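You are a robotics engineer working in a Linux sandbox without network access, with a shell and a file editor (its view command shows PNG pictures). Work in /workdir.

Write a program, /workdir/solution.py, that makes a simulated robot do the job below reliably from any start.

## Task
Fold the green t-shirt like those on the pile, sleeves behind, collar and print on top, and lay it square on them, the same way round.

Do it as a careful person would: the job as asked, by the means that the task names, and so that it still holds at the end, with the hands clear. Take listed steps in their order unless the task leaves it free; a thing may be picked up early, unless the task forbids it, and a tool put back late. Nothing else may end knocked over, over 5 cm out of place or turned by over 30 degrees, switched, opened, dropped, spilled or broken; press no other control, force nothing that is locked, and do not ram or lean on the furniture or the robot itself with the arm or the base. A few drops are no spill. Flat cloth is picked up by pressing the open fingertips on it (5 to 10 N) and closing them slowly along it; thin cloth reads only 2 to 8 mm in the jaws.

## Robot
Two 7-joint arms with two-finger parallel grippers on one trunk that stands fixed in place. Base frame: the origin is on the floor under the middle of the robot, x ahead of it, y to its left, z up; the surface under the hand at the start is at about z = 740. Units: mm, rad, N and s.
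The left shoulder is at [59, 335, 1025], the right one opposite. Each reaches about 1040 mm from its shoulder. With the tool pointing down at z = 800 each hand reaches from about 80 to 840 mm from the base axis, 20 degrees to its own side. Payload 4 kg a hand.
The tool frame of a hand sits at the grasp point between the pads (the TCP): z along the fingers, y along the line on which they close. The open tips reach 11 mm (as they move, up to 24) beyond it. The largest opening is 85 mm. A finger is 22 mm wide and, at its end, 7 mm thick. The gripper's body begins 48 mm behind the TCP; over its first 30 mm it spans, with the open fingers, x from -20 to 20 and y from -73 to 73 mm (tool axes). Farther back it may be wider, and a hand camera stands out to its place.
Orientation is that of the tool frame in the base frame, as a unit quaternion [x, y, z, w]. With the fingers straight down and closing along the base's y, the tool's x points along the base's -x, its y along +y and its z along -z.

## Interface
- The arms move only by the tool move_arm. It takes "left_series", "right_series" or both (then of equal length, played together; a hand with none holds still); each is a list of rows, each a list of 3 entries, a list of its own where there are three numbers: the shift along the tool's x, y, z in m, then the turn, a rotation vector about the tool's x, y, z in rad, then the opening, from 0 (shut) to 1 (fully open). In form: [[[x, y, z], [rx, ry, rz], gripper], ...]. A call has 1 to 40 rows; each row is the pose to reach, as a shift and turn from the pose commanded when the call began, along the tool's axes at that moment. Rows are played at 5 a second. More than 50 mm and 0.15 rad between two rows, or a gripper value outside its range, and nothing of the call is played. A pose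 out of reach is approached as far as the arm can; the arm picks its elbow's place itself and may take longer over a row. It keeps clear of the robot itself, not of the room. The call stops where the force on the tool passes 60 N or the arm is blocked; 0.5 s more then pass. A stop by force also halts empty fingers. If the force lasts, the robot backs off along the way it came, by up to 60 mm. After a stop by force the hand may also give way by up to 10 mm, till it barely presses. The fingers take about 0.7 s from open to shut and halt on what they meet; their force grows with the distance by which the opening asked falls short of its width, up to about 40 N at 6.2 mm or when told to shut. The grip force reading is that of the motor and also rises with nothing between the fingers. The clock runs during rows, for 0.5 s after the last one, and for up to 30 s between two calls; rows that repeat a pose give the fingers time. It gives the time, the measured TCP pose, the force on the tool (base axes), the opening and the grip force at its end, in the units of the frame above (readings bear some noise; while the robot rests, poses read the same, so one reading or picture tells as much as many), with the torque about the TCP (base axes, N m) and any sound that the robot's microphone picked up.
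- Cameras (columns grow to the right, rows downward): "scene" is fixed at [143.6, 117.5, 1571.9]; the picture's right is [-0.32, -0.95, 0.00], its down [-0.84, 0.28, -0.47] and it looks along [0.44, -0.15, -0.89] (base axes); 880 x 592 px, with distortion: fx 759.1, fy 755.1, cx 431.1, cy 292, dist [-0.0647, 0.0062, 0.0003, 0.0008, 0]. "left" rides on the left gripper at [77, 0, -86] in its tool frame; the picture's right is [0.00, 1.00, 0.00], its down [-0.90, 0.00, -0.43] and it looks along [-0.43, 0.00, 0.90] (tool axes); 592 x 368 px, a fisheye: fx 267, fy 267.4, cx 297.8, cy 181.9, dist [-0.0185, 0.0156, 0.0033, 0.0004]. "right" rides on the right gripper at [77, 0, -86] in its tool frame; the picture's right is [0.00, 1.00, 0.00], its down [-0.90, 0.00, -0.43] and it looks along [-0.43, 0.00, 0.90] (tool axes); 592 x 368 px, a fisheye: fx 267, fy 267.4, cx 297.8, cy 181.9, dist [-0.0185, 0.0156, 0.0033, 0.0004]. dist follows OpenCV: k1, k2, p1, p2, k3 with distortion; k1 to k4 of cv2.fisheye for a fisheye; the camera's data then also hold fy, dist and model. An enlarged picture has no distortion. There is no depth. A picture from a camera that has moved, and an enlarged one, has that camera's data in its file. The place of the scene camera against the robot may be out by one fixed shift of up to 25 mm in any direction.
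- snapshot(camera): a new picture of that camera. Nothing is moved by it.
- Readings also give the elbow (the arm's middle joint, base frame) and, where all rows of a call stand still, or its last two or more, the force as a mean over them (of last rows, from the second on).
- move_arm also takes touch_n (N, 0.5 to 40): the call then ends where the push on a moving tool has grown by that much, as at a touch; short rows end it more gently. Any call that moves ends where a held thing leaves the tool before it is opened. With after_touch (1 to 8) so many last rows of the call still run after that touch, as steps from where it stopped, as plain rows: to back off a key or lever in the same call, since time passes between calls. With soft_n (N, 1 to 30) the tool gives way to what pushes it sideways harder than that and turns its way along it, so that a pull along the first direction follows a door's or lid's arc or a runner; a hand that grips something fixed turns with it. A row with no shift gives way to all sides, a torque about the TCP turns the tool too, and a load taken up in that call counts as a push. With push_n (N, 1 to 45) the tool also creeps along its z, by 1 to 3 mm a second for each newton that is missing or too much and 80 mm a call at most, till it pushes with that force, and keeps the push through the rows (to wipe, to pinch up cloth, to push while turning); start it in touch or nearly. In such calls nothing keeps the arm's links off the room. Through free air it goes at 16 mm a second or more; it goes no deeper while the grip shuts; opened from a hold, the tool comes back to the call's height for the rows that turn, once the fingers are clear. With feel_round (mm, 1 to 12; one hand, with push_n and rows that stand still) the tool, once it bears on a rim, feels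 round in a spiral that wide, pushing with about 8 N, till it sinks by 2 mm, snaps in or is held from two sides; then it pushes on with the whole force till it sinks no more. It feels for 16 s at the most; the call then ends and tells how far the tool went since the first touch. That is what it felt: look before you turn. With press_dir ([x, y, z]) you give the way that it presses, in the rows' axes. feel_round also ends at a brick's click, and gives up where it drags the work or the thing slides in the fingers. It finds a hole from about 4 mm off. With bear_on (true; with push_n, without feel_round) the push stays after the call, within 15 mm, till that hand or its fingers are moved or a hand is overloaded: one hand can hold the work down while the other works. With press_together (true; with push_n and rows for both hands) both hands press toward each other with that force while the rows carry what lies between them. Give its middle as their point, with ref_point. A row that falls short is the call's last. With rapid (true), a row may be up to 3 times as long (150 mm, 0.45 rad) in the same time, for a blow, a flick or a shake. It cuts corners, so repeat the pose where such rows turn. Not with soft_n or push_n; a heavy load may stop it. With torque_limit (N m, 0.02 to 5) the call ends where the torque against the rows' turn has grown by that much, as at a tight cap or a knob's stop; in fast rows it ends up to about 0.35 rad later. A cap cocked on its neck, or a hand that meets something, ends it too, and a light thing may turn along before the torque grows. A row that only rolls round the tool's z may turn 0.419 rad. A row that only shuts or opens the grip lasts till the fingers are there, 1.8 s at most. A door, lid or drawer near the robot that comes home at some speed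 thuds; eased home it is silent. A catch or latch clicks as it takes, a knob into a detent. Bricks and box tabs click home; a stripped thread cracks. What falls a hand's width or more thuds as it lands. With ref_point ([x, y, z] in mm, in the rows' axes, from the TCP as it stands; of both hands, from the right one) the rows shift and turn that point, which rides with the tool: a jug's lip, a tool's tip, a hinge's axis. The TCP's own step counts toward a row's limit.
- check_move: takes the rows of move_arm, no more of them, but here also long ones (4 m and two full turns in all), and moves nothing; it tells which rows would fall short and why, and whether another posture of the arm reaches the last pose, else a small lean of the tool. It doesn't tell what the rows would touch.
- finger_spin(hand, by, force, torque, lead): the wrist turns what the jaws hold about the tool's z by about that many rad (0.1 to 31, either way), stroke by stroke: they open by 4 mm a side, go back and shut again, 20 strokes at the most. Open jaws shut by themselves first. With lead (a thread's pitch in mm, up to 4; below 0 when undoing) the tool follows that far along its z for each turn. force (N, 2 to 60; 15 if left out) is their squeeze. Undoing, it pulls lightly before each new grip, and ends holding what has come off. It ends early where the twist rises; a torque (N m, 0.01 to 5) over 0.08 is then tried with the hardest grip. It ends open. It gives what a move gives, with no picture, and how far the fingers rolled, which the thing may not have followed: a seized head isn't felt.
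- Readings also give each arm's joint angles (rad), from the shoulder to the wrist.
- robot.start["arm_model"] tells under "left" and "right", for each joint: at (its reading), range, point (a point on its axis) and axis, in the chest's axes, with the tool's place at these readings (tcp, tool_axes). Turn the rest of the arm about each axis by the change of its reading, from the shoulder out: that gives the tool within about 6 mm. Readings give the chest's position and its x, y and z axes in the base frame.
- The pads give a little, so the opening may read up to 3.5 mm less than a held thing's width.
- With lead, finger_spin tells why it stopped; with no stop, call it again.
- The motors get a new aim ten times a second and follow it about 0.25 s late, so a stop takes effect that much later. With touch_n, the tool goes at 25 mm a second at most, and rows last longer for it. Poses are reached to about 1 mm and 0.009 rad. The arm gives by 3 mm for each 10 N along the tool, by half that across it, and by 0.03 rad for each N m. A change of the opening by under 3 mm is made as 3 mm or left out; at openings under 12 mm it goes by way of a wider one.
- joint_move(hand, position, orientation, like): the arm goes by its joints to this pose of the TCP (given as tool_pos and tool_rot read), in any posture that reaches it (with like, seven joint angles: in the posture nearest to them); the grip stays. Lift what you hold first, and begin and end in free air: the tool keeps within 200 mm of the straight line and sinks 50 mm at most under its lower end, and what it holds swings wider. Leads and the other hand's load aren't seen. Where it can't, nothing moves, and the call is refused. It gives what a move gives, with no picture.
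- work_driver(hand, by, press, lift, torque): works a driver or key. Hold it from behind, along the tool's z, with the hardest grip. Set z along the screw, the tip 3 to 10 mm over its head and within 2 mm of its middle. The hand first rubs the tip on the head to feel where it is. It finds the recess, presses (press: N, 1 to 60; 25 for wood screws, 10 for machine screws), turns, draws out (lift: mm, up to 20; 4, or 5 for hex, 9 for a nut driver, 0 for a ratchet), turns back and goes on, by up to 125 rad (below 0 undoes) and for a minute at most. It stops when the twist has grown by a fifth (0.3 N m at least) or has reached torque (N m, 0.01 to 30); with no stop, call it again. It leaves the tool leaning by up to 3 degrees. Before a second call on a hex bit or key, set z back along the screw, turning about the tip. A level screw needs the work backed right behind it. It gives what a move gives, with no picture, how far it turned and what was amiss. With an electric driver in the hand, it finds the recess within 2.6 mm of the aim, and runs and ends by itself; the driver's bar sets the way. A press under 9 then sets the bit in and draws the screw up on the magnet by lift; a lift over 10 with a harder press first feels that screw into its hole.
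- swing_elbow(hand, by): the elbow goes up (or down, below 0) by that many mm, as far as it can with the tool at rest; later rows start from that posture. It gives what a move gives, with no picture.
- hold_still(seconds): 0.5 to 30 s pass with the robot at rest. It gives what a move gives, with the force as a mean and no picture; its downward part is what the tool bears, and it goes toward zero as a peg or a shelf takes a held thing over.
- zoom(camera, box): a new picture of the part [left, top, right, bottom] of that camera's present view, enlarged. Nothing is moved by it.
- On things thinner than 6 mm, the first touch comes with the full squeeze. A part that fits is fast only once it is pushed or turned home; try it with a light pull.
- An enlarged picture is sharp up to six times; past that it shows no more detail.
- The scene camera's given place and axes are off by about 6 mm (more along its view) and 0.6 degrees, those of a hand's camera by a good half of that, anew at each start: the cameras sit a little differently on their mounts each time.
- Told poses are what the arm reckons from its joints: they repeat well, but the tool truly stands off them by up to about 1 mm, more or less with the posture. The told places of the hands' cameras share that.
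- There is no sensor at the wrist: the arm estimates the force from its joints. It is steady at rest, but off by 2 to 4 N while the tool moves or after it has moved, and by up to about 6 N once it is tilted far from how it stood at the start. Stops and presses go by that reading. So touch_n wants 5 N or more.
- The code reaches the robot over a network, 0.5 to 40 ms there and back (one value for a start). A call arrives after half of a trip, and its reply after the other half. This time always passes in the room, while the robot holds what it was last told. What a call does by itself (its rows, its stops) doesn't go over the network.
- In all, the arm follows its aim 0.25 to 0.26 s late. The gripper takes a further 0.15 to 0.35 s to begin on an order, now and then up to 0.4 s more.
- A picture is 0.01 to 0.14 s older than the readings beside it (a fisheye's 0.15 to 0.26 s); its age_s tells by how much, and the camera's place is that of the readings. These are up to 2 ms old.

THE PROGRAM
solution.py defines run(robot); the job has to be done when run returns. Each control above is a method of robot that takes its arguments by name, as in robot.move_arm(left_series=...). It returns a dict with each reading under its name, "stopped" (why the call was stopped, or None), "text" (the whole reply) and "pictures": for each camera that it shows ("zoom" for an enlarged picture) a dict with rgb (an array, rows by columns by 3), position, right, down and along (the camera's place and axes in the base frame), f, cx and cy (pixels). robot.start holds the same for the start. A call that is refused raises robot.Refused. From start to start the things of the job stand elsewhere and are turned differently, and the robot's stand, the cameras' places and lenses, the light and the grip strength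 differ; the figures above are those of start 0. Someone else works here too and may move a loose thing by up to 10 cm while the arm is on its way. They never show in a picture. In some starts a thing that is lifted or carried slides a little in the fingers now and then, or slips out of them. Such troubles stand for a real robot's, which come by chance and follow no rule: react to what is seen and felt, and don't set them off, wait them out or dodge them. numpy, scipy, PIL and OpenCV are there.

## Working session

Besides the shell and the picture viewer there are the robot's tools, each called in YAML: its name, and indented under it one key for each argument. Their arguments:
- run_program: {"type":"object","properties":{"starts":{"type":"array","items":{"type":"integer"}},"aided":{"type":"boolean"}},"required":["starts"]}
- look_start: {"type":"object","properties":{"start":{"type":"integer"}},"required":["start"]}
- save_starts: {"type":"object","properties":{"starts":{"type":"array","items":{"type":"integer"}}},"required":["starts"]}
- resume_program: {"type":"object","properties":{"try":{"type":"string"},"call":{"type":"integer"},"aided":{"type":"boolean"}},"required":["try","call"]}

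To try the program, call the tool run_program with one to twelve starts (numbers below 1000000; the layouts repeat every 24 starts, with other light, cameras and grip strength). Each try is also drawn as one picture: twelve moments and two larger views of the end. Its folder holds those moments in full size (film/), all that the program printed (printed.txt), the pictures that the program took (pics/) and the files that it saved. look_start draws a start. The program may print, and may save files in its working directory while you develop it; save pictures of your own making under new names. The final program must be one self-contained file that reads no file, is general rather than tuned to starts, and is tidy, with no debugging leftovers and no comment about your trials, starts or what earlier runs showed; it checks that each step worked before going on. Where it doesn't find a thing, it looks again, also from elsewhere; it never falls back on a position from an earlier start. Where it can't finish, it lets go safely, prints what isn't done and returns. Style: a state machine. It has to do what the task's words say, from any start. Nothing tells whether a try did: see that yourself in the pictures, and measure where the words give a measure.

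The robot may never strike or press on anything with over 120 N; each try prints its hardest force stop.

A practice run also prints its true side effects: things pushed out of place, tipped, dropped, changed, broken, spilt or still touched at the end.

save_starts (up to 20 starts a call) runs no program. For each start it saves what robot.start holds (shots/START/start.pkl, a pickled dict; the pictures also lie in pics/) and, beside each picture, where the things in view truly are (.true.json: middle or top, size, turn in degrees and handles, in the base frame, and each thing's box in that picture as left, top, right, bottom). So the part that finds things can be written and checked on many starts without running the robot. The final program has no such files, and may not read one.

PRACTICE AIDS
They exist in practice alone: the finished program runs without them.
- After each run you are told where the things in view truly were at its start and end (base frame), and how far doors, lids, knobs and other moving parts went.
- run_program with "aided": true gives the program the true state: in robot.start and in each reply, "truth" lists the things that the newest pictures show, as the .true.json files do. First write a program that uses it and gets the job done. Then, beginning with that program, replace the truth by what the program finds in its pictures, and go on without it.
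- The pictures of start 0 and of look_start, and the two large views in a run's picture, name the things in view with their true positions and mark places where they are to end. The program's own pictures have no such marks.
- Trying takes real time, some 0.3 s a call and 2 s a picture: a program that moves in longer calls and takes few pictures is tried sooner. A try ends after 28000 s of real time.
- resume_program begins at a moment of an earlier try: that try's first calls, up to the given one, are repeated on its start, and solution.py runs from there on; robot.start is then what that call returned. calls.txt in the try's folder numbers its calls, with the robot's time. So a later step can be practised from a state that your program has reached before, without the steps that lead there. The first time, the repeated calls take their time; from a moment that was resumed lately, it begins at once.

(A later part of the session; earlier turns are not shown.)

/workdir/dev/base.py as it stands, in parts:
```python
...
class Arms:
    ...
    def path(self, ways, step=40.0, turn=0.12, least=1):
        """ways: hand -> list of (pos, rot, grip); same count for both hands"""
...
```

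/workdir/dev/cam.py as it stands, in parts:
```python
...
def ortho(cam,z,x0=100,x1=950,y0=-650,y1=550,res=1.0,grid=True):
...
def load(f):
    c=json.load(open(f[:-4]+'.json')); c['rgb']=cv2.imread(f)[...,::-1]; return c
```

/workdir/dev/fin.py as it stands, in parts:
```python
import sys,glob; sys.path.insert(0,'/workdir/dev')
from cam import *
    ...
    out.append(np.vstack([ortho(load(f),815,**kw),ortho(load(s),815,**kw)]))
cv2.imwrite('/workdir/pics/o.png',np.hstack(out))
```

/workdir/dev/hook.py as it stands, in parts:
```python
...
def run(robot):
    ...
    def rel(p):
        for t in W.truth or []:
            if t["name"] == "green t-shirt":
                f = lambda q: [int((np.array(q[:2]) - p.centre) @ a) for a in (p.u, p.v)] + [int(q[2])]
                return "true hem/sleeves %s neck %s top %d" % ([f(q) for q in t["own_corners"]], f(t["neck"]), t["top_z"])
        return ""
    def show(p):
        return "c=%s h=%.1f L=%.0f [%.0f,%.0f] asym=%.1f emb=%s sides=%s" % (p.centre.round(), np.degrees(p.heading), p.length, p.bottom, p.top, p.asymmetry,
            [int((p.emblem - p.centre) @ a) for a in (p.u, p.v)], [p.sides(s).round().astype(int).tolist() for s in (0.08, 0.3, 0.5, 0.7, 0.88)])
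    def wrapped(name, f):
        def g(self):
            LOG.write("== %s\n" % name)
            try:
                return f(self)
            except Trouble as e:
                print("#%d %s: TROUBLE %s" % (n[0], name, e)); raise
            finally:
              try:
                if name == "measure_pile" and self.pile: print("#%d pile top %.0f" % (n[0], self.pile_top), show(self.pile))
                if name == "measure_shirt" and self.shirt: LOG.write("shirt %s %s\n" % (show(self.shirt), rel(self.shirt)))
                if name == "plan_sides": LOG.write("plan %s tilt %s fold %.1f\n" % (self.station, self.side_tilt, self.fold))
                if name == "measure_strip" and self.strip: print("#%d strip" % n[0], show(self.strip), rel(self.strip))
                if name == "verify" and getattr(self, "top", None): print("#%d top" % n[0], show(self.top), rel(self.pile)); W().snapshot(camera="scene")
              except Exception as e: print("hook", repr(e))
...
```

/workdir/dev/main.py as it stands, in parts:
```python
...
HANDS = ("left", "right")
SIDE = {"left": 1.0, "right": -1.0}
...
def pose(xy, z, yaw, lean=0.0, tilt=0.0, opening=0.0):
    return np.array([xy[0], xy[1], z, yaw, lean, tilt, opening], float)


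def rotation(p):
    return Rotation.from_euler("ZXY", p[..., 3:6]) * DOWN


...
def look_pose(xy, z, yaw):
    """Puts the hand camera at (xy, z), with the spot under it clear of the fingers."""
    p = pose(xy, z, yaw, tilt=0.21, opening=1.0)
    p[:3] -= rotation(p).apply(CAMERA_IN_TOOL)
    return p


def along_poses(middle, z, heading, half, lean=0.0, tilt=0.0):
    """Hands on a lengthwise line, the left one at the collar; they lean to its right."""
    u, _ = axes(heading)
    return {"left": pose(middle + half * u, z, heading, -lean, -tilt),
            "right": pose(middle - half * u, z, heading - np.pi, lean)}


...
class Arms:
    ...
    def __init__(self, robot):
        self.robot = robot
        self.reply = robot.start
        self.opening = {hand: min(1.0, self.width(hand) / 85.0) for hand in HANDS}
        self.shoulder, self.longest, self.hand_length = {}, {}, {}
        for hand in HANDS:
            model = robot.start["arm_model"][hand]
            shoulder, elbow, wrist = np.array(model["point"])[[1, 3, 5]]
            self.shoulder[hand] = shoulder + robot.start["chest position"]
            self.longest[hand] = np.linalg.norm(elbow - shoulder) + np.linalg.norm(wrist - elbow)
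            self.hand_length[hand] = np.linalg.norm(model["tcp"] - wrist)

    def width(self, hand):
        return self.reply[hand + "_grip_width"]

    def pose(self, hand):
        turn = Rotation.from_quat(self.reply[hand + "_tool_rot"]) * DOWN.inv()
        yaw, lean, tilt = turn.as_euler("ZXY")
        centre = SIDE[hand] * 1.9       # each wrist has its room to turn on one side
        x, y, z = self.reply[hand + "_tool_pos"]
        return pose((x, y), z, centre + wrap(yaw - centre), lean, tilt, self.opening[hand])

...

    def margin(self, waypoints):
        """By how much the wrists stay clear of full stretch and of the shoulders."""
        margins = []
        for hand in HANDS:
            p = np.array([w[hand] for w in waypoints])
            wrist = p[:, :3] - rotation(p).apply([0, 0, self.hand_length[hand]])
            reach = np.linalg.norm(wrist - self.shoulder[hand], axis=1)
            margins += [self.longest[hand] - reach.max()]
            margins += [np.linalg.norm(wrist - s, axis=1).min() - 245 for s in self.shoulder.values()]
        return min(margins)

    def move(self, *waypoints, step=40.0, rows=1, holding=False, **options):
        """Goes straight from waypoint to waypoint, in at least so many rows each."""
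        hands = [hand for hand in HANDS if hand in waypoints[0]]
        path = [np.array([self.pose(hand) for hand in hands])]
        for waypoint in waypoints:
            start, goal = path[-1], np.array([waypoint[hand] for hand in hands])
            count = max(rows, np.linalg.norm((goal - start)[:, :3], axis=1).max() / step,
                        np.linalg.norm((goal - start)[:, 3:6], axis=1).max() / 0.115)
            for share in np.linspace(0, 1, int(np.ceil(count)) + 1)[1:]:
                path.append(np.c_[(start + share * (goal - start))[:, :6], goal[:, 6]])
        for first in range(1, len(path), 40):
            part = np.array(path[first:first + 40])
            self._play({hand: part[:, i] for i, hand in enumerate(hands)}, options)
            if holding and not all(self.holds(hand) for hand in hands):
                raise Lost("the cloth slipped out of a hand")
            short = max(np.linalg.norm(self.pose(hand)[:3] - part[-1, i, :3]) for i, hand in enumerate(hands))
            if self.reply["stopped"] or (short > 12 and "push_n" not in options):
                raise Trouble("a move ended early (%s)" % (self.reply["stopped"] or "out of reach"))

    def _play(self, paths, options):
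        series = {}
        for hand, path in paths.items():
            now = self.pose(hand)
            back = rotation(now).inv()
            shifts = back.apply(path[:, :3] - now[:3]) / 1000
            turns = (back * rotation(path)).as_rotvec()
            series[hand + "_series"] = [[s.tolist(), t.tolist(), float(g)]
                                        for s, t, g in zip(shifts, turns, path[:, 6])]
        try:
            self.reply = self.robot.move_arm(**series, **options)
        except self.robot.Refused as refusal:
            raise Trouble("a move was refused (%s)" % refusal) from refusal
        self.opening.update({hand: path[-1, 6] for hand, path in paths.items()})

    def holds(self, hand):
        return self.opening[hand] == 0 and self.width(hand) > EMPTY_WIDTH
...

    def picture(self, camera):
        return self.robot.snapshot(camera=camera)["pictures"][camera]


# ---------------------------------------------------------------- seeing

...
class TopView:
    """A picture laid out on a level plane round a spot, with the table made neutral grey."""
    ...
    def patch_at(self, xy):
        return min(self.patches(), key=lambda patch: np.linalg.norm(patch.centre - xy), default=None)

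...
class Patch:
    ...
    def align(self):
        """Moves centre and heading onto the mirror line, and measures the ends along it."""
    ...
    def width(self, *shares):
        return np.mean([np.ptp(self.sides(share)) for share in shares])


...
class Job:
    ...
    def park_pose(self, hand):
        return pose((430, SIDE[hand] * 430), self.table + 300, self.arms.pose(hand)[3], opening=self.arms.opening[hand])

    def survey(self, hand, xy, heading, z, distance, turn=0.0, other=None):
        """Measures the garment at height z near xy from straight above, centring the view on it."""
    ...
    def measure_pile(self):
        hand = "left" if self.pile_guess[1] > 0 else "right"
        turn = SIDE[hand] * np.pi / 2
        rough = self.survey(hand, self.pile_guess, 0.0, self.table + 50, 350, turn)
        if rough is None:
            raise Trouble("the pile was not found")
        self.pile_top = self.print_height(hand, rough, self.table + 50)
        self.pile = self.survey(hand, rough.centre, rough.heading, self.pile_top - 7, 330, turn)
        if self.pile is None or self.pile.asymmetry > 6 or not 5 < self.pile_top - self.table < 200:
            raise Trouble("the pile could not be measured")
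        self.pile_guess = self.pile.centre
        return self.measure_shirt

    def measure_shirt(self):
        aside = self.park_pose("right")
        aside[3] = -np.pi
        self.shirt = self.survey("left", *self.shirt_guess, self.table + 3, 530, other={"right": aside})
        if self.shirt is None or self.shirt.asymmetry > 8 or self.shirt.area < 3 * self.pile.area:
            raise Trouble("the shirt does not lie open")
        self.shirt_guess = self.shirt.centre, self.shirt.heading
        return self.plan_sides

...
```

```bash
cd /workdir; ls runs/008_start7 runs/008_start7/pics; cat runs/008_start7/log.txt | cut -c1-200; python3 - <<'E'
import sys,glob; sys.path.insert(0,'dev')
from main import *; from cam import load
for s,c in ((0,(421,-449)),(7,(421,-349)),(2,(471,-399))):
    for f in sorted(glob.glob(f'runs/008_start{s}/pics/*right.png'))[1:]:
        p=load(f); p={k:(np.array(v) if isinstance(v,list) else v) for k,v in p.items()}
        q=TopView(p,800,np.array(c),220,1.0).patch_at(np.array(c)); q.align()
        print(s,f[-13:],p['position'],p['along'],p['age_s'],(q.emblem-c).round(1),(q.centre-c).round(1),round(q.length),round(q.width(.5)))
E
```

```text
runs/008_start7:
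calls.txt
film
film.png
log.txt
pics
printed.txt
solution.py

runs/008_start7/pics:
000_left.json
000_left.png
000_right.json
000_right.png
000_scene.json
000_scene.png
002_right.json
002_right.png
003_right.json
003_right.png
005_right.json
005_right.png
008_right.json
008_right.png
== search
== measure_pile
1 t=3.5 real=4 stop=None l p=[534. 328. 989.] F=[ 2.  1. -0.] w=85.1 g=0 | r p=[ 430. -427. 1040.] F=[ 3.  1. -0.] w=85.1 g=0 
4 t=4.7 real=8 stop=None l p=[534. 328. 989.] F=[1. 1. 1.] w=85.1 g=0 | r p=[ 520. -426. 1040.] F=[ 2. -1. -0.] w=85.1 g=0 
6 t=6.0 real=11 stop=None l p=[534. 328. 989.] F=[2. 1. 0.] w=85.1 g=0 | r p=[ 416. -411. 1002.] F=[ 2. -1. -0.] w=85.1 g=0 
== measure_shirt
8 t=8.8 real=16 stop=None l p=[ 575.  166. 1119.] F=[2. 0. 0.] w=85.1 g=0 | r p=[ 427. -426. 1031.] F=[ 2.  0. -1.] w=85.1 g=0 ['left hand out of reach, approached as far as the arm can: row 11 (row 1
0 002_right.png [ 413.5 -477.3 1139.5] [-3.000e-04 -2.326e-01 -9.725e-01] 0.203 [-5.3  3.6] [-3.   0.6] 213 176
0 003_right.png [ 413.6 -477.1 1139.6] [-1.000e-04 -2.316e-01 -9.728e-01] 0.183 [-5.1  3.7] [-2.9  0.8] 213 176
0 006_right.png [ 503.4 -477.9 1140.1] [-7.000e-04 -2.312e-01 -9.729e-01] 0.183 [-4.8  3.2] [-0.2  0.3] 214 176
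0 008_right.png [ 417.1 -447.7 1120.9] [ 0.009  -0.2361 -0.9717] 0.181 [-5.6  4.5] [-3.3  2.4] 214 175
7 002_right.png [ 429.7 -368.8 1139. ] [-0.0021 -0.2328 -0.9726] 0.238 [-7.1 -2.4] [-4.9 -4.9] 209 171
7 003_right.png [ 429.6 -368.8 1139. ] [-0.0019 -0.2331 -0.9725] 0.241 [-7.4 -2.4] [-5.4 -4.7] 208 171
7 005_right.png [ 519.7 -367.6 1138.8] [-0.0046 -0.2344 -0.9721] 0.234 [-2.2 -1.7] [ 2.4 -4. ] 212 171
7 008_right.png [ 414.6 -352.2 1101.5] [ 0.0082 -0.2312 -0.9729] 0.247 [-9.  -1.1] [-6.8 -3. ] 208 170
2 002_right.png [ 478.4 -426.3 1139.8] [-3.000e-04 -2.301e-01 -9.732e-01] 0.22 [-1.8  2.1] [ 0.6 -0.3] 212 174
2 003_right.png [ 478.4 -426.4 1139.7] [-2.000e-04 -2.307e-01 -9.731e-01] 0.234 [-2.1  1.2] [ 0.  -1.4] 213 176
2 005_right.png [ 568.7 -426.  1138.6] [-0.0033 -0.231  -0.973 ] 0.222 [1.8 1.1] [ 6.3 -1.2] 214 176
2 008_right.png [ 471.7 -400.6 1107.5] [ 0.0094 -0.2327 -0.9726] 0.22 [-1.9  1.8] [0.  0.1] 213 173
```

```bash
cd /workdir; python3 - <<'E'
s=open('dev/main.py').read()
def rep(a,b):
    global s
    assert s.count(a)==1,(a,s.count(a)); s=s.replace(a,b)
rep('pose(middle + half * u, z, heading, -lean, -tilt)','pose(middle + half * u, z, heading + np.pi, lean, tilt)')
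rep('''        self.shoulder, self.longest, self.hand_length = {}, {}, {}
''','''        self.settled = True
        self.shoulder, self.links, self.bend_limit = {}, {}, {}
''')
rep('''            shoulder, elbow, wrist = np.array(model["point"])[[1, 3, 5]]
            self.shoulder[hand] = shoulder + robot.start["chest position"]
            self.longest[hand] = np.linalg.norm(elbow - shoulder) + np.linalg.norm(wrist - elbow)
            self.hand_length[hand] = np.linalg.norm(model["tcp"] - wrist)
''','''            joints = np.array([model["point"][i] for i in (1, 3, 5)] + [model["tcp"]])
            self.shoulder[hand] = joints[0] + robot.start["chest position"]
            self.links[hand] = np.linalg.norm(np.diff(joints, axis=0), axis=1)
            self.bend_limit[hand] = model["range"][5][1]
''')
a=s.index('    def margin(self'); b=s.index('    def move(self')
s=s[:a]+'''    def margin(self, waypoints):
        """Room left to full stretch, to the sharpest wrist bend and to the shoulders."""
        margins = []
        for hand in waypoints[0]:
            upper, fore, gripper = self.links[hand]
            p = np.array([w[hand] for w in waypoints])
            pointing = rotation(p).apply([0, 0, 1])
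            wrist = p[:, :3] - gripper * pointing
            line = wrist - self.shoulder[hand]
            reach = np.linalg.norm(line, axis=1)
            sag = np.arccos(np.clip((reach ** 2 + fore ** 2 - upper ** 2) / (2 * reach * fore), -1, 1))
            slope, bearing = np.arcsin(line[:, 2] / reach) - sag, np.arctan2(line[:, 1], line[:, 0])
            forearm = np.c_[np.cos(slope) * np.cos(bearing), np.cos(slope) * np.sin(bearing), np.sin(slope)]
            bend = np.arccos((forearm * pointing).sum(axis=1))
            margins += [upper + fore - reach.max(), (self.bend_limit[hand] - bend.max()) * gripper]
            margins += [np.linalg.norm(wrist - s, axis=1).min() - 245 for s in self.shoulder.values()]
        return min(margins)

'''+s[b:]
rep('''        self.opening.update({hand: path[-1, 6] for hand, path in paths.items()})
''','''        self.opening.update({hand: path[-1, 6] for hand, path in paths.items()})
        self.settled = False
''')
rep('''    def picture(self, camera):
''','''    def picture(self, camera):
        """Pictures lag behind the readings, so the arms come to rest first."""
        if not self.settled:
            self.reply, self.settled = self.robot.hold_still(seconds=0.5), True
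''')
rep('self.pile_top - 7, 330','self.pile_top - 10, 330')
rep('''        aside = self.park_pose("right")
        aside[3] = -np.pi
        self.shirt = self.survey("left", *self.shirt_guess, self.table + 3, 530, other={"right": aside})
''','''        xy, heading = self.shirt_guess
        other, hand = sorted(HANDS, key=lambda h: self.arms.margin(
            [{h: look_pose(xy, self.table + 555, heading + np.pi)}]))
        aside = self.park_pose(other)
        aside[3] = SIDE[other] * np.pi
        self.shirt = self.survey(hand, xy, heading, self.table + 3, 550, SIDE[hand] * np.pi, {other: aside})
''')
open('dev/main.py','w').write(s)
h=open('dev/hook.py').read()
h=h.replace('LOG.write("shirt %s %s\\n" % (show(self.shirt), rel(self.shirt)))','print("shirt %s %s" % (show(self.shirt), rel(self.shirt)))').replace('''LOG.write("plan %s tilt %s fold %.1f\\n" % (self.station, self.side_tilt, self.fold))''','''print("plan %s tilt %s fold %.1f" % (self.station, self.side_tilt, self.fold))''')
open('dev/hook.py','w').write(h)
E
cat dev/main.py dev/hook.py > solution.py
```

```text
(no output)
```

run_program:
  starts: [0,7,2]
  aided: true

```text
start 0: the program ran to its end; ended at 51 s after 25 calls; force stops 0; side effects: none; picture: runs/009_start0/film.png
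truly, at the start (base frame, mm): green t-shirt middle [532.0, -47.0, 742.0], its own corners (two of the hem, then the upper outer ends) [[297.0, 115.0, 742.0], [304.0, -218.0, 742.0], [652.0, -296.0, 742.0], [642.0, 208.0, 743.0]], the middle of its top edge [735.0, -42.0, 742.0], 100% lying open; folded green t-shirt middle [421.0, -449.0, 792.0], turned -90.0 degrees; folded green t-shirt middle [427.0, -455.0, 771.0], turned -89.0 degrees; folded green t-shirt middle [430.0, -450.0, 750.0], turned -91.0 degrees
truly, at the end (base frame, mm): green t-shirt middle [524.0, 21.0, 747.0], its own corners (two of the hem, then the upper outer ends) [[369.0, -151.0, 742.0], [390.0, -162.0, 742.0], [531.0, 139.0, 741.0], [647.0, 68.0, 748.0]], the middle of its top edge [650.0, 176.0, 742.0], 50% lying open; folded green t-shirt middle [421.0, -449.0, 792.0], turned -90.0 degrees
#10 pile top 799 c=[ 418. -447.] h=1.6 L=221 [-108,113] asym=0.9 emb=[-2, 2] sides=[[-86, 86], [-89, 88], [-90, 91], [-91, 91], [-91, 92]]
shirt c=[525. -51.] h=1.4 L=446 [-224,222] asym=0.8 emb=[102, 0] sides=[[-165, 165], [-164, 164], [-165, 165], [-245, 245], [-177, 178]] true hem/sleeves [[-224, 171, 742], [-225, -161, 742], [120, -247, 742], [123, 256, 743]] neck [209, 3, 742] top 749
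plan (array([520.,   0.]), 0.9) tilt 0.0 fold 92.1
#25 None ['right hand out of reach, approached as far as the arm can: row 15 (row 15: the arm is stretched; short by 15.0 mm and 0.07 rad)']
#25 measure_strip: TROUBLE a move ended early (out of reach)
Not done: a move ended early (out of reach)
real 222 s

start 7: the program ran to its end; ended at 11 s after 11 calls; force stops 0; side effects: none; picture: runs/009_start7/film.png
truly, at the start (base frame, mm): green t-shirt middle [546.0, 90.0, 742.0], its own corners (two of the hem, then the upper outer ends) [[369.0, 314.0, 742.0], [277.0, -6.0, 742.0], [587.0, -184.0, 743.0], [726.0, 301.0, 743.0]], the middle of its top edge [741.0, 34.0, 742.0], 100% lying open; folded green t-shirt middle [421.0, -349.0, 792.0], turned -90.0 degrees; folded green t-shirt middle [427.0, -355.0, 771.0], turned -89.0 degrees; folded green t-shirt middle [430.0, -351.0, 750.0], turned -91.0 degrees; fusilli box middle [887.0, 530.0, 832.0], turned -99.0 degrees
truly, at the end (base frame, mm): green t-shirt middle [546.0, 90.0, 742.0], its own corners (two of the hem, then the upper outer ends) [[369.0, 314.0, 742.0], [277.0, -6.0, 742.0], [587.0, -184.0, 743.0], [726.0, 301.0, 743.0]], the middle of its top edge [741.0, 34.0, 742.0], 100% lying open; folded green t-shirt middle [421.0, -349.0, 792.0], turned -90.0 degrees; folded green t-shirt middle [427.0, -355.0, 771.0], turned -89.0 degrees; folded green t-shirt middle [430.0, -351.0, 750.0], turned -91.0 degrees
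#10 pile top 789 c=[ 415. -351.] h=1.3 L=222 [-108,114] asym=0.9 emb=[-1, 2] sides=[[-86, 86], [-89, 88], [-90, 91], [-91, 91], [-91, 92]]
#11 None ['left hand out of reach, approached as far as the arm can: row 7 (row 7: joint 6, 7 at its end (1 is at the shoulder); short by 3.0 mm and 0.035 rad)']
#11 measure_shirt: TROUBLE a move ended early (out of reach)
Not done: a move ended early (out of reach)
real 16 s

start 2: the program ran to its end; ended at 81 s after 43 calls; force stops 0; side effects: none; picture: runs/009_start2/film.png
truly, at the start (base frame, mm): green t-shirt middle [544.0, 74.0, 742.0], its own corners (two of the hem, then the upper outer ends) [[297.0, 215.0, 742.0], [331.0, -116.0, 742.0], [684.0, -166.0, 743.0], [632.0, 336.0, 743.0]], the middle of its top edge [746.0, 94.0, 742.0], 100% lying open; folded green t-shirt middle [471.0, -399.0, 792.0], turned -90.0 degrees; folded green t-shirt middle [477.0, -405.0, 771.0], turned -89.0 degrees; folded green t-shirt middle [480.0, -401.0, 750.0], turned -91.0 degrees
truly, at the end (base frame, mm): green t-shirt middle [473.0, -401.0, 815.0], its own corners (two of the hem, then the upper outer ends) [[565.0, -361.0, 808.0], [570.0, -409.0, 811.0], [517.0, -365.0, 809.0], [523.0, -448.0, 816.0]], the middle of its top edge [582.0, -416.0, 809.0], 26% lying open; folded green t-shirt middle [471.0, -399.0, 792.0], turned -90.0 degrees; folded green t-shirt middle [477.0, -405.0, 771.0], turned -89.0 degrees; folded green t-shirt middle [480.0, -401.0, 750.0], turned -91.0 degrees
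#10 pile top 796 c=[ 471. -399.] h=1.3 L=222 [-108,114] asym=1.0 emb=[-2, 2] sides=[[-86, 86], [-89, 89], [-90, 91], [-91, 91], [-91, 91]]
shirt c=[538.  73.] h=6.0 L=441 [-221,219] asym=0.8 emb=[99, 0] sides=[[-162, 162], [-162, 163], [-163, 164], [-245, 245], [-172, 173]] true hem/sleeves [[-224, 166, 742], [-225, -166, 742], [120, -252, 743], [120, 251, 743]] neck [208, 0, 742] top 748
plan (array([540.,  30.]), 0.75) tilt 0.0 fold 92.2
#25 None ['right hand out of reach, approached as far as the arm can: row 15 (row 15: joint 4 at its end (1 is at the shoulder); short by 8.0 mm and 0.035 rad)']
#27 strip c=[533.  37.] h=43.4 L=434 [-210,224] asym=2.4 emb=[111, -9] sides=[[-81, 81], [-82, 82], [-83, 82], [-81, 82], [-77, 84]] true hem/sleeves [[-211, 19, 742], [-211, -3, 742], [110, 46, 741], [130, -58, 746]] neck [216, -10, 742] top 764
The shirt is folded and lies on the pile.
#42 top c=[ 485. -403.] h=-0.2 L=231 [-114,116] asym=2.5 emb=[-3, -11] sides=[[-78, 83], [-88, 86], [-93, 90], [-95, 97], [-98, 96]] true hem/sleeves [[94, 35, 808], [98, -12, 811], [46, 32, 809], [50, -50, 816]] neck [110, -19, 809] top 838
real 408 s
```

```bash
cd /workdir; cat > dev/res.py <<'E'
import sys,glob,re,os; sys.path.insert(0,'/workdir/dev')
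from cam import *
import main
def L(f):
    p=load(f); return {k:(np.array(v) if isinstance(v,list) else v) for k,v in p.items()}
tiles=[]
for d in [d for r in sys.argv[1:] for d in sorted(glob.glob(f'/workdir/runs/{r}*'))]:
    t=open(d+'/printed.txt').read()
    m=re.findall(r'pile top (\d+) c=\[ *(-?\d+)\. +(-?\d+)\.',t)
    if not m: continue
    z,x,y=map(float,m[-1])
    fs=sorted(glob.glob(d+'/pics/*right.png')); kw=dict(x0=x-140,x1=x+140,y0=y-130,y1=y+130,res=0.7,grid=False)
    im=ortho(L(fs[-1]),812,**kw)
    pf=[f for f in fs if int(os.path.basename(f)[:3])<=12][-1] if len(fs)>3 else None
    cv2.rectangle(im,(int((130-94.5)/.7),int((140-117.5)/.7)),(int((130+94.5)/.7),int((140+111.5)/.7)),(0,0,255),1)
    cv2.putText(im,os.path.basename(d),(4,14),0,0.5,(255,0,0),1)
    tiles.append(im)
n=min(4,len(tiles))
while len(tiles)%n: tiles.append(np.zeros_like(tiles[0]))
h=min(t.shape[0] for t in tiles); w=min(t.shape[1] for t in tiles); tiles=[t[:h,:w] for t in tiles]
cv2.imwrite('/workdir/pics/o.png',np.vstack([np.hstack(tiles[i:i+n]) for i in range(0,len(tiles),n)]))
E
python3 dev/res.py 009_start2; cut -c1-150 runs/009_start2/log.txt | tail -32; python3 - <<'E'
import sys,glob; sys.path.insert(0,'dev')
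from cam import *
o=cv2.imread('pics/o.png')
fs=sorted(glob.glob('runs/009_start2/pics/*left.png')); print(fs)
a=ortho(load(fs[-2]),749,x0=290,x1=780,y0=-220,y1=290,res=1.225)[:o.shape[0]]
s=cv2.imread(sorted(glob.glob('runs/009_start2/pics/*scene.png'))[-1]); s=cv2.resize(s,(595,400))[:o.shape[0]]
cv2.imwrite('pics/o.png',np.hstack([a,o,s]))
E
```

```text
== measure_pile
1 t=3.5 real=4 stop=None l p=[ 506.  196. 1028.] F=[-0. -0. -0.] w=85.1 g=0 | r p=[ 478. -482. 1040.] F=[-0.  0.  1.] w=85.1 g=0 
5 t=5.7 real=8 stop=None l p=[ 506.  196. 1028.] F=[-0. -0. -1.] w=85.1 g=0 | r p=[ 569. -482. 1039.] F=[-1. -0. -0.] w=85.1 g=0 
8 t=8.0 real=12 stop=None l p=[ 506.  196. 1028.] F=[-1.  0. -1.] w=85.1 g=0 | r p=[ 472. -456. 1016.] F=[ 0. -0.  1.] w=85.1 g=0 
== measure_shirt
11 t=15.4 real=20 stop=None l p=[ 488.   61. 1193.] F=[ 0.  1. -2.] w=85.1 g=0 | r p=[ 430. -430. 1040.] F=[-0. -1.  0.] w=85.1 g=0 
== plan_sides
== pinch_side
14 t=21.0 real=30 stop=None l p=[707. 186. 771.] F=[-3. -0. -1.] w=42.4 g=0 | r p=[327. 144. 770.] F=[-1. -0. -0.] w=42.8 g=0 
18 t=24.1 real=47 stop=None l p=[708. 185. 765.] F=[-3.  2.  7.] w=42.4 g=1 | r p=[328. 144. 764.] F=[-2. -2.  7.] w=43.1 g=1 
19 t=31.6 real=109 stop=None l p=[708. 184. 767.] F=[-2.  1.  8.] w=3.6 g=24 | r p=[328. 145. 766.] F=[0. 1. 6.] w=3.2 g=24 
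== fold_sides
20 t=35.7 real=146 stop=None l p=[ 627.  217. 1108.] F=[-4. -0. -1.] w=3.6 g=24 | r p=[ 345.  -42. 1110.] F=[-1. -1. -1.] w=3.2 g=24 
21 t=41.6 real=195 stop=None l p=[620. 227. 778.] F=[-3. -2. -0.] w=3.6 g=24 | r p=[339. -36. 777.] F=[-0. -1. -2.] w=3.2 g=24 
22 t=43.0 real=206 stop=None l p=[620. 227. 778.] F=[-2. -1. -1.] w=21.7 g=0 | r p=[339. -35. 777.] F=[-1. -2. -1.] w=21.3 g=0 
23 t=44.5 real=212 stop=None l p=[603. 245. 885.] F=[-3. -0. -2.] w=21.7 g=0 | r p=[322. -18. 885.] F=[ 0. -1. -1.] w=21.3 g=0 
== measure_strip
24 t=45.4 real=214 stop=None l p=[603. 246. 946.] F=[-3. -0. -2.] w=21.7 g=0 | r p=[322. -18. 945.] F=[-1. -1. -1.] w=21.3 g=0 
25 t=49.7 real=218 stop=None l p=[ 501.   72. 1028.] F=[-1.  1. -2.] w=85.1 g=0 | r p=[ 682. -129.  978.] F=[-1.  0. -0.] w=55.3 g=0 ['right hand out 
== pinch_middle
28 t=53.8 real=227 stop=None l p=[499.  71. 776.] F=[-3.  0. -2.] w=55.3 g=0 | r p=[565.   1. 776.] F=[-2. -0. -1.] w=55.3 g=0 
32 t=56.8 real=249 stop=None l p=[499.  71. 766.] F=[-4.  0.  7.] w=55.7 g=2 | r p=[566.   1. 765.] F=[-2. -1.  7.] w=56.0 g=1 
33 t=59.5 real=272 stop=None l p=[500.  70. 770.] F=[-3.  0.  8.] w=7.6 g=14 | r p=[566.   2. 769.] F=[-1.  1.  7.] w=7.6 g=14 
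== stack
34 t=62.8 real=299 stop=None l p=[ 499.   71. 1046.] F=[-3. -1. -0.] w=7.2 g=14 | r p=[ 565.    3. 1046.] F=[-0.  1. -0.] w=6.8 g=14 
35 t=66.6 real=330 stop=None l p=[ 587. -347. 1051.] F=[-2.  0. -0.] w=6.8 g=12 | r p=[ 590. -444. 1052.] F=[ 0.  1. -0.] w=6.8 g=13 
36 t=70.5 real=371 stop=None l p=[ 383. -353.  837.] F=[-2. -0.  3.] w=7.2 g=13 | r p=[ 383. -447.  836.] F=[2. 2. 4.] w=7.2 g=14 
37 t=72.4 real=391 stop=None l p=[ 383. -353.  837.] F=[-4. -0. -0.] w=30.0 g=0 | r p=[ 384. -448.  835.] F=[-0.  2.  0.] w=30.0 g=0 
38 t=73.9 real=399 stop=None l p=[ 374. -324.  937.] F=[-3.  0.  0.] w=30.0 g=0 | r p=[ 377. -476.  938.] F=[-0.  1. -1.] w=30.0 g=0 
== verify
39 t=77.3 real=401 stop=None l p=[ 433.  215. 1040.] F=[-1.  1. -1.] w=30.0 g=0 | r p=[ 377. -476.  938.] F=[-2.  0. -1.] w=30.0 g=0 
40 t=79.5 real=404 stop=None l p=[ 433.  215. 1039.] F=[-0.  2. -0.] w=30.0 g=0 | r p=[ 472. -457. 1037.] F=[-1. -0.  0.] w=85.1 g=0 
['runs/009_start2/pics/000_left.png', 'runs/009_start2/pics/015_left.png', 'runs/009_start2/pics/019_left.png', 'runs/009_start2/pics/033_left.png', 'runs/009_start2/pics/037_left.png']
```

View /workdir/pics/o.png

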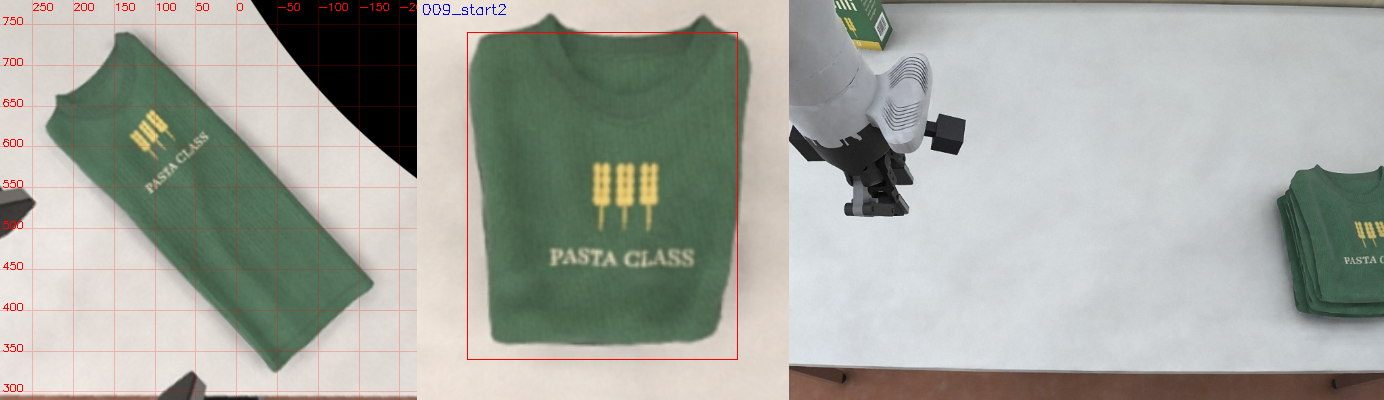

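```bash
cd /workdir; python3 - <<'E'
import pickle,numpy as np
for s in range(24):
    st=pickle.load(open(f'shots/{s}/start.pkl','rb'))
    print(s,*[f"{np.round(st[h+'_tool_pos']).astype(int)} {np.round(st[h+'_joint angles'],1)} q{np.round(st[h+'_tool_rot'],1)[:2]}" for h in ('left','right')])
E
```

```text
0 [ 493  229 1003] [-0.2  0.4 -0.6  1.5  0.3  1.3  2.7] q[-0.  1.] [ 490 -236 1061] [-0.5  0.6 -1.2  1.4  0.5  1.5  2.5] q[0. 1.]
1 [ 467  278 1061] [-0.6  0.4 -1.1  1.5  0.4  1.4  2.6] q[0. 1.] [ 504 -201  985] [-0.3  0.6 -0.9  1.5  0.4  1.3  2.5] q[0. 1.]
2 [ 506  196 1028] [-0.1  0.5 -0.6  1.4  0.3  1.4  2.6] q[0. 1.] [ 434 -151 1079] [-0.1  0.3 -0.8  1.4  0.2  1.5  2.5] q[0. 1.]
3 [501 211 987] [-0.1  0.5 -0.5  1.5  0.2  1.2  2.7] q[0. 1.] [ 443 -123 1063] [ 0.1  0.4 -0.6  1.4  0.2  1.4  2.4] q[0. 1.]
4 [ 484  248 1012] [-0.3  0.4 -0.7  1.6  0.3  1.3  2.7] q[0. 1.] [ 506 -197 1028] [-0.3  0.5 -0.9  1.4  0.4  1.4  2.5] q[0. 1.]
5 [ 481  252 1055] [-0.4  0.4 -1.   1.5  0.4  1.4  2.6] q[0. 1.] [ 440 -135 1081] [-0.   0.4 -0.7  1.4  0.2  1.5  2.5] q[0. 1.]
6 [ 439  320 1080] [ 0.8  0.2  1.1  1.6 -0.2  1.4 -2.9] q[0. 1.] [ 522 -151 1026] [-0.   0.6 -0.7  1.3  0.4  1.4  2.5] q[-0.  1.]
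7 [534 328 989] [ 0.5  0.5  0.8  1.5 -0.4  1.3 -2.8] q[0. 1.] [ 431 -159 1067] [-0.1  0.3 -0.8  1.5  0.2  1.4  2.5] q[0. 1.]
8 [540 290 975] [-0.5  0.7 -1.   1.5  0.6  1.3  2.6] q[0. 1.] [ 537  -84 1015] [ 0.2  0.6 -0.5  1.2  0.3  1.4  2.5] q[0. 1.]
9 [ 465  280 1054] [-0.6  0.4 -1.1  1.5  0.4  1.4  2.6] q[0. 1.] [ 494 -228  992] [-0.4  0.6 -1.1  1.6  0.5  1.3  2.4] q[0. 1.]
10 [ 506  198 1009] [-0.3  0.5 -0.9  1.4  0.4  1.3  2.5] q[0. 1.] [ 414 -201 1078] [-0.5  0.4 -1.3  1.6  0.4  1.5  2.4] q[0. 1.]
11 [ 512  184 1006] [-0.1  0.5 -0.7  1.4  0.3  1.3  2.6] q[0. 1.] [ 428 -170 1081] [-0.2  0.3 -0.8  1.5  0.2  1.4  2.5] q[0. 1.]
12 [517 356 989] [-0.8  0.8 -1.5  1.5  0.8  1.5  2.5] q[-0.  1.] [ 375  -32 1043] [ 0.7  0.3 -0.1  1.5  0.   1.3  2.4] q[0. 1.]
13 [ 536  326 1039] [ 0.6  0.5  1.   1.4 -0.5  1.5 -2.7] q[-0.  1.] [ 529 -126  978] [ 0.1  0.6 -0.6  1.3  0.3  1.3  2.5] q[0. 1.]
14 [508 367 976] [ 0.6  0.5  1.1  1.6 -0.5  1.3 -2.6] q[-0.  1.] [ 452  -82 1060] [ 0.3  0.4 -0.3  1.3  0.1  1.4  2.5] q[0. 1.]
15 [ 503  207 1012] [-0.2  0.5 -0.8  1.5  0.4  1.3  2.6] q[-0.  1.] [ 489 -236 1056] [-0.5  0.6 -1.2  1.4  0.5  1.5  2.5] q[-0.  1.]
16 [ 494  369 1076] [ 0.6  0.4  1.1  1.4 -0.4  1.5 -2.7] q[-0.  1.] [ 451  -87 1071] [ 0.3  0.4 -0.3  1.3  0.1  1.5  2.5] q[0. 1.]
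17 [ 472  270 1021] [-0.6  0.5 -1.2  1.6  0.5  1.4  2.5] q[-0.  1.] [ 453  -79 1025] [ 0.2  0.4 -0.5  1.4  0.2  1.3  2.4] q[0. 1.]
18 [ 491  232 1032] [-0.1  0.4 -0.5  1.5  0.2  1.3  2.8] q[0. 1.] [ 501 -210 1010] [-0.3  0.6 -1.   1.5  0.5  1.4  2.5] q[0. 1.]
19 [504 203 992] [-0.2  0.5 -0.7  1.5  0.3  1.3  2.6] q[0. 1.] [ 505 -200 1004] [-0.2  0.5 -0.9  1.5  0.4  1.3  2.5] q[0. 1.]
20 [ 505  200 1031] [-0.1  0.5 -0.6  1.4  0.3  1.4  2.6] q[0. 1.] [ 495 -224 1031] [-0.4  0.6 -1.1  1.5  0.5  1.4  2.4] q[-0.  1.]
21 [ 465  280 1066] [-0.6  0.5 -1.2  1.5  0.4  1.5  2.6] q[0. 1.] [ 521 -156 1000] [-0.   0.6 -0.6  1.4  0.3  1.3  2.5] q[0. 1.]
22 [ 492  231 1054] [-0.   0.4 -0.4  1.4  0.1  1.4  2.8] q[0. 1.] [ 517 -169 1025] [-0.1  0.5 -0.7  1.3  0.3  1.4  2.5] q[0. 1.]
23 [ 474  267 1004] [-0.5  0.5 -1.1  1.6  0.4  1.3  2.6] q[-0.  1.] [ 509 -189 1029] [-0.2  0.5 -0.8  1.4  0.4  1.4  2.5] q[-0.  1.]
```

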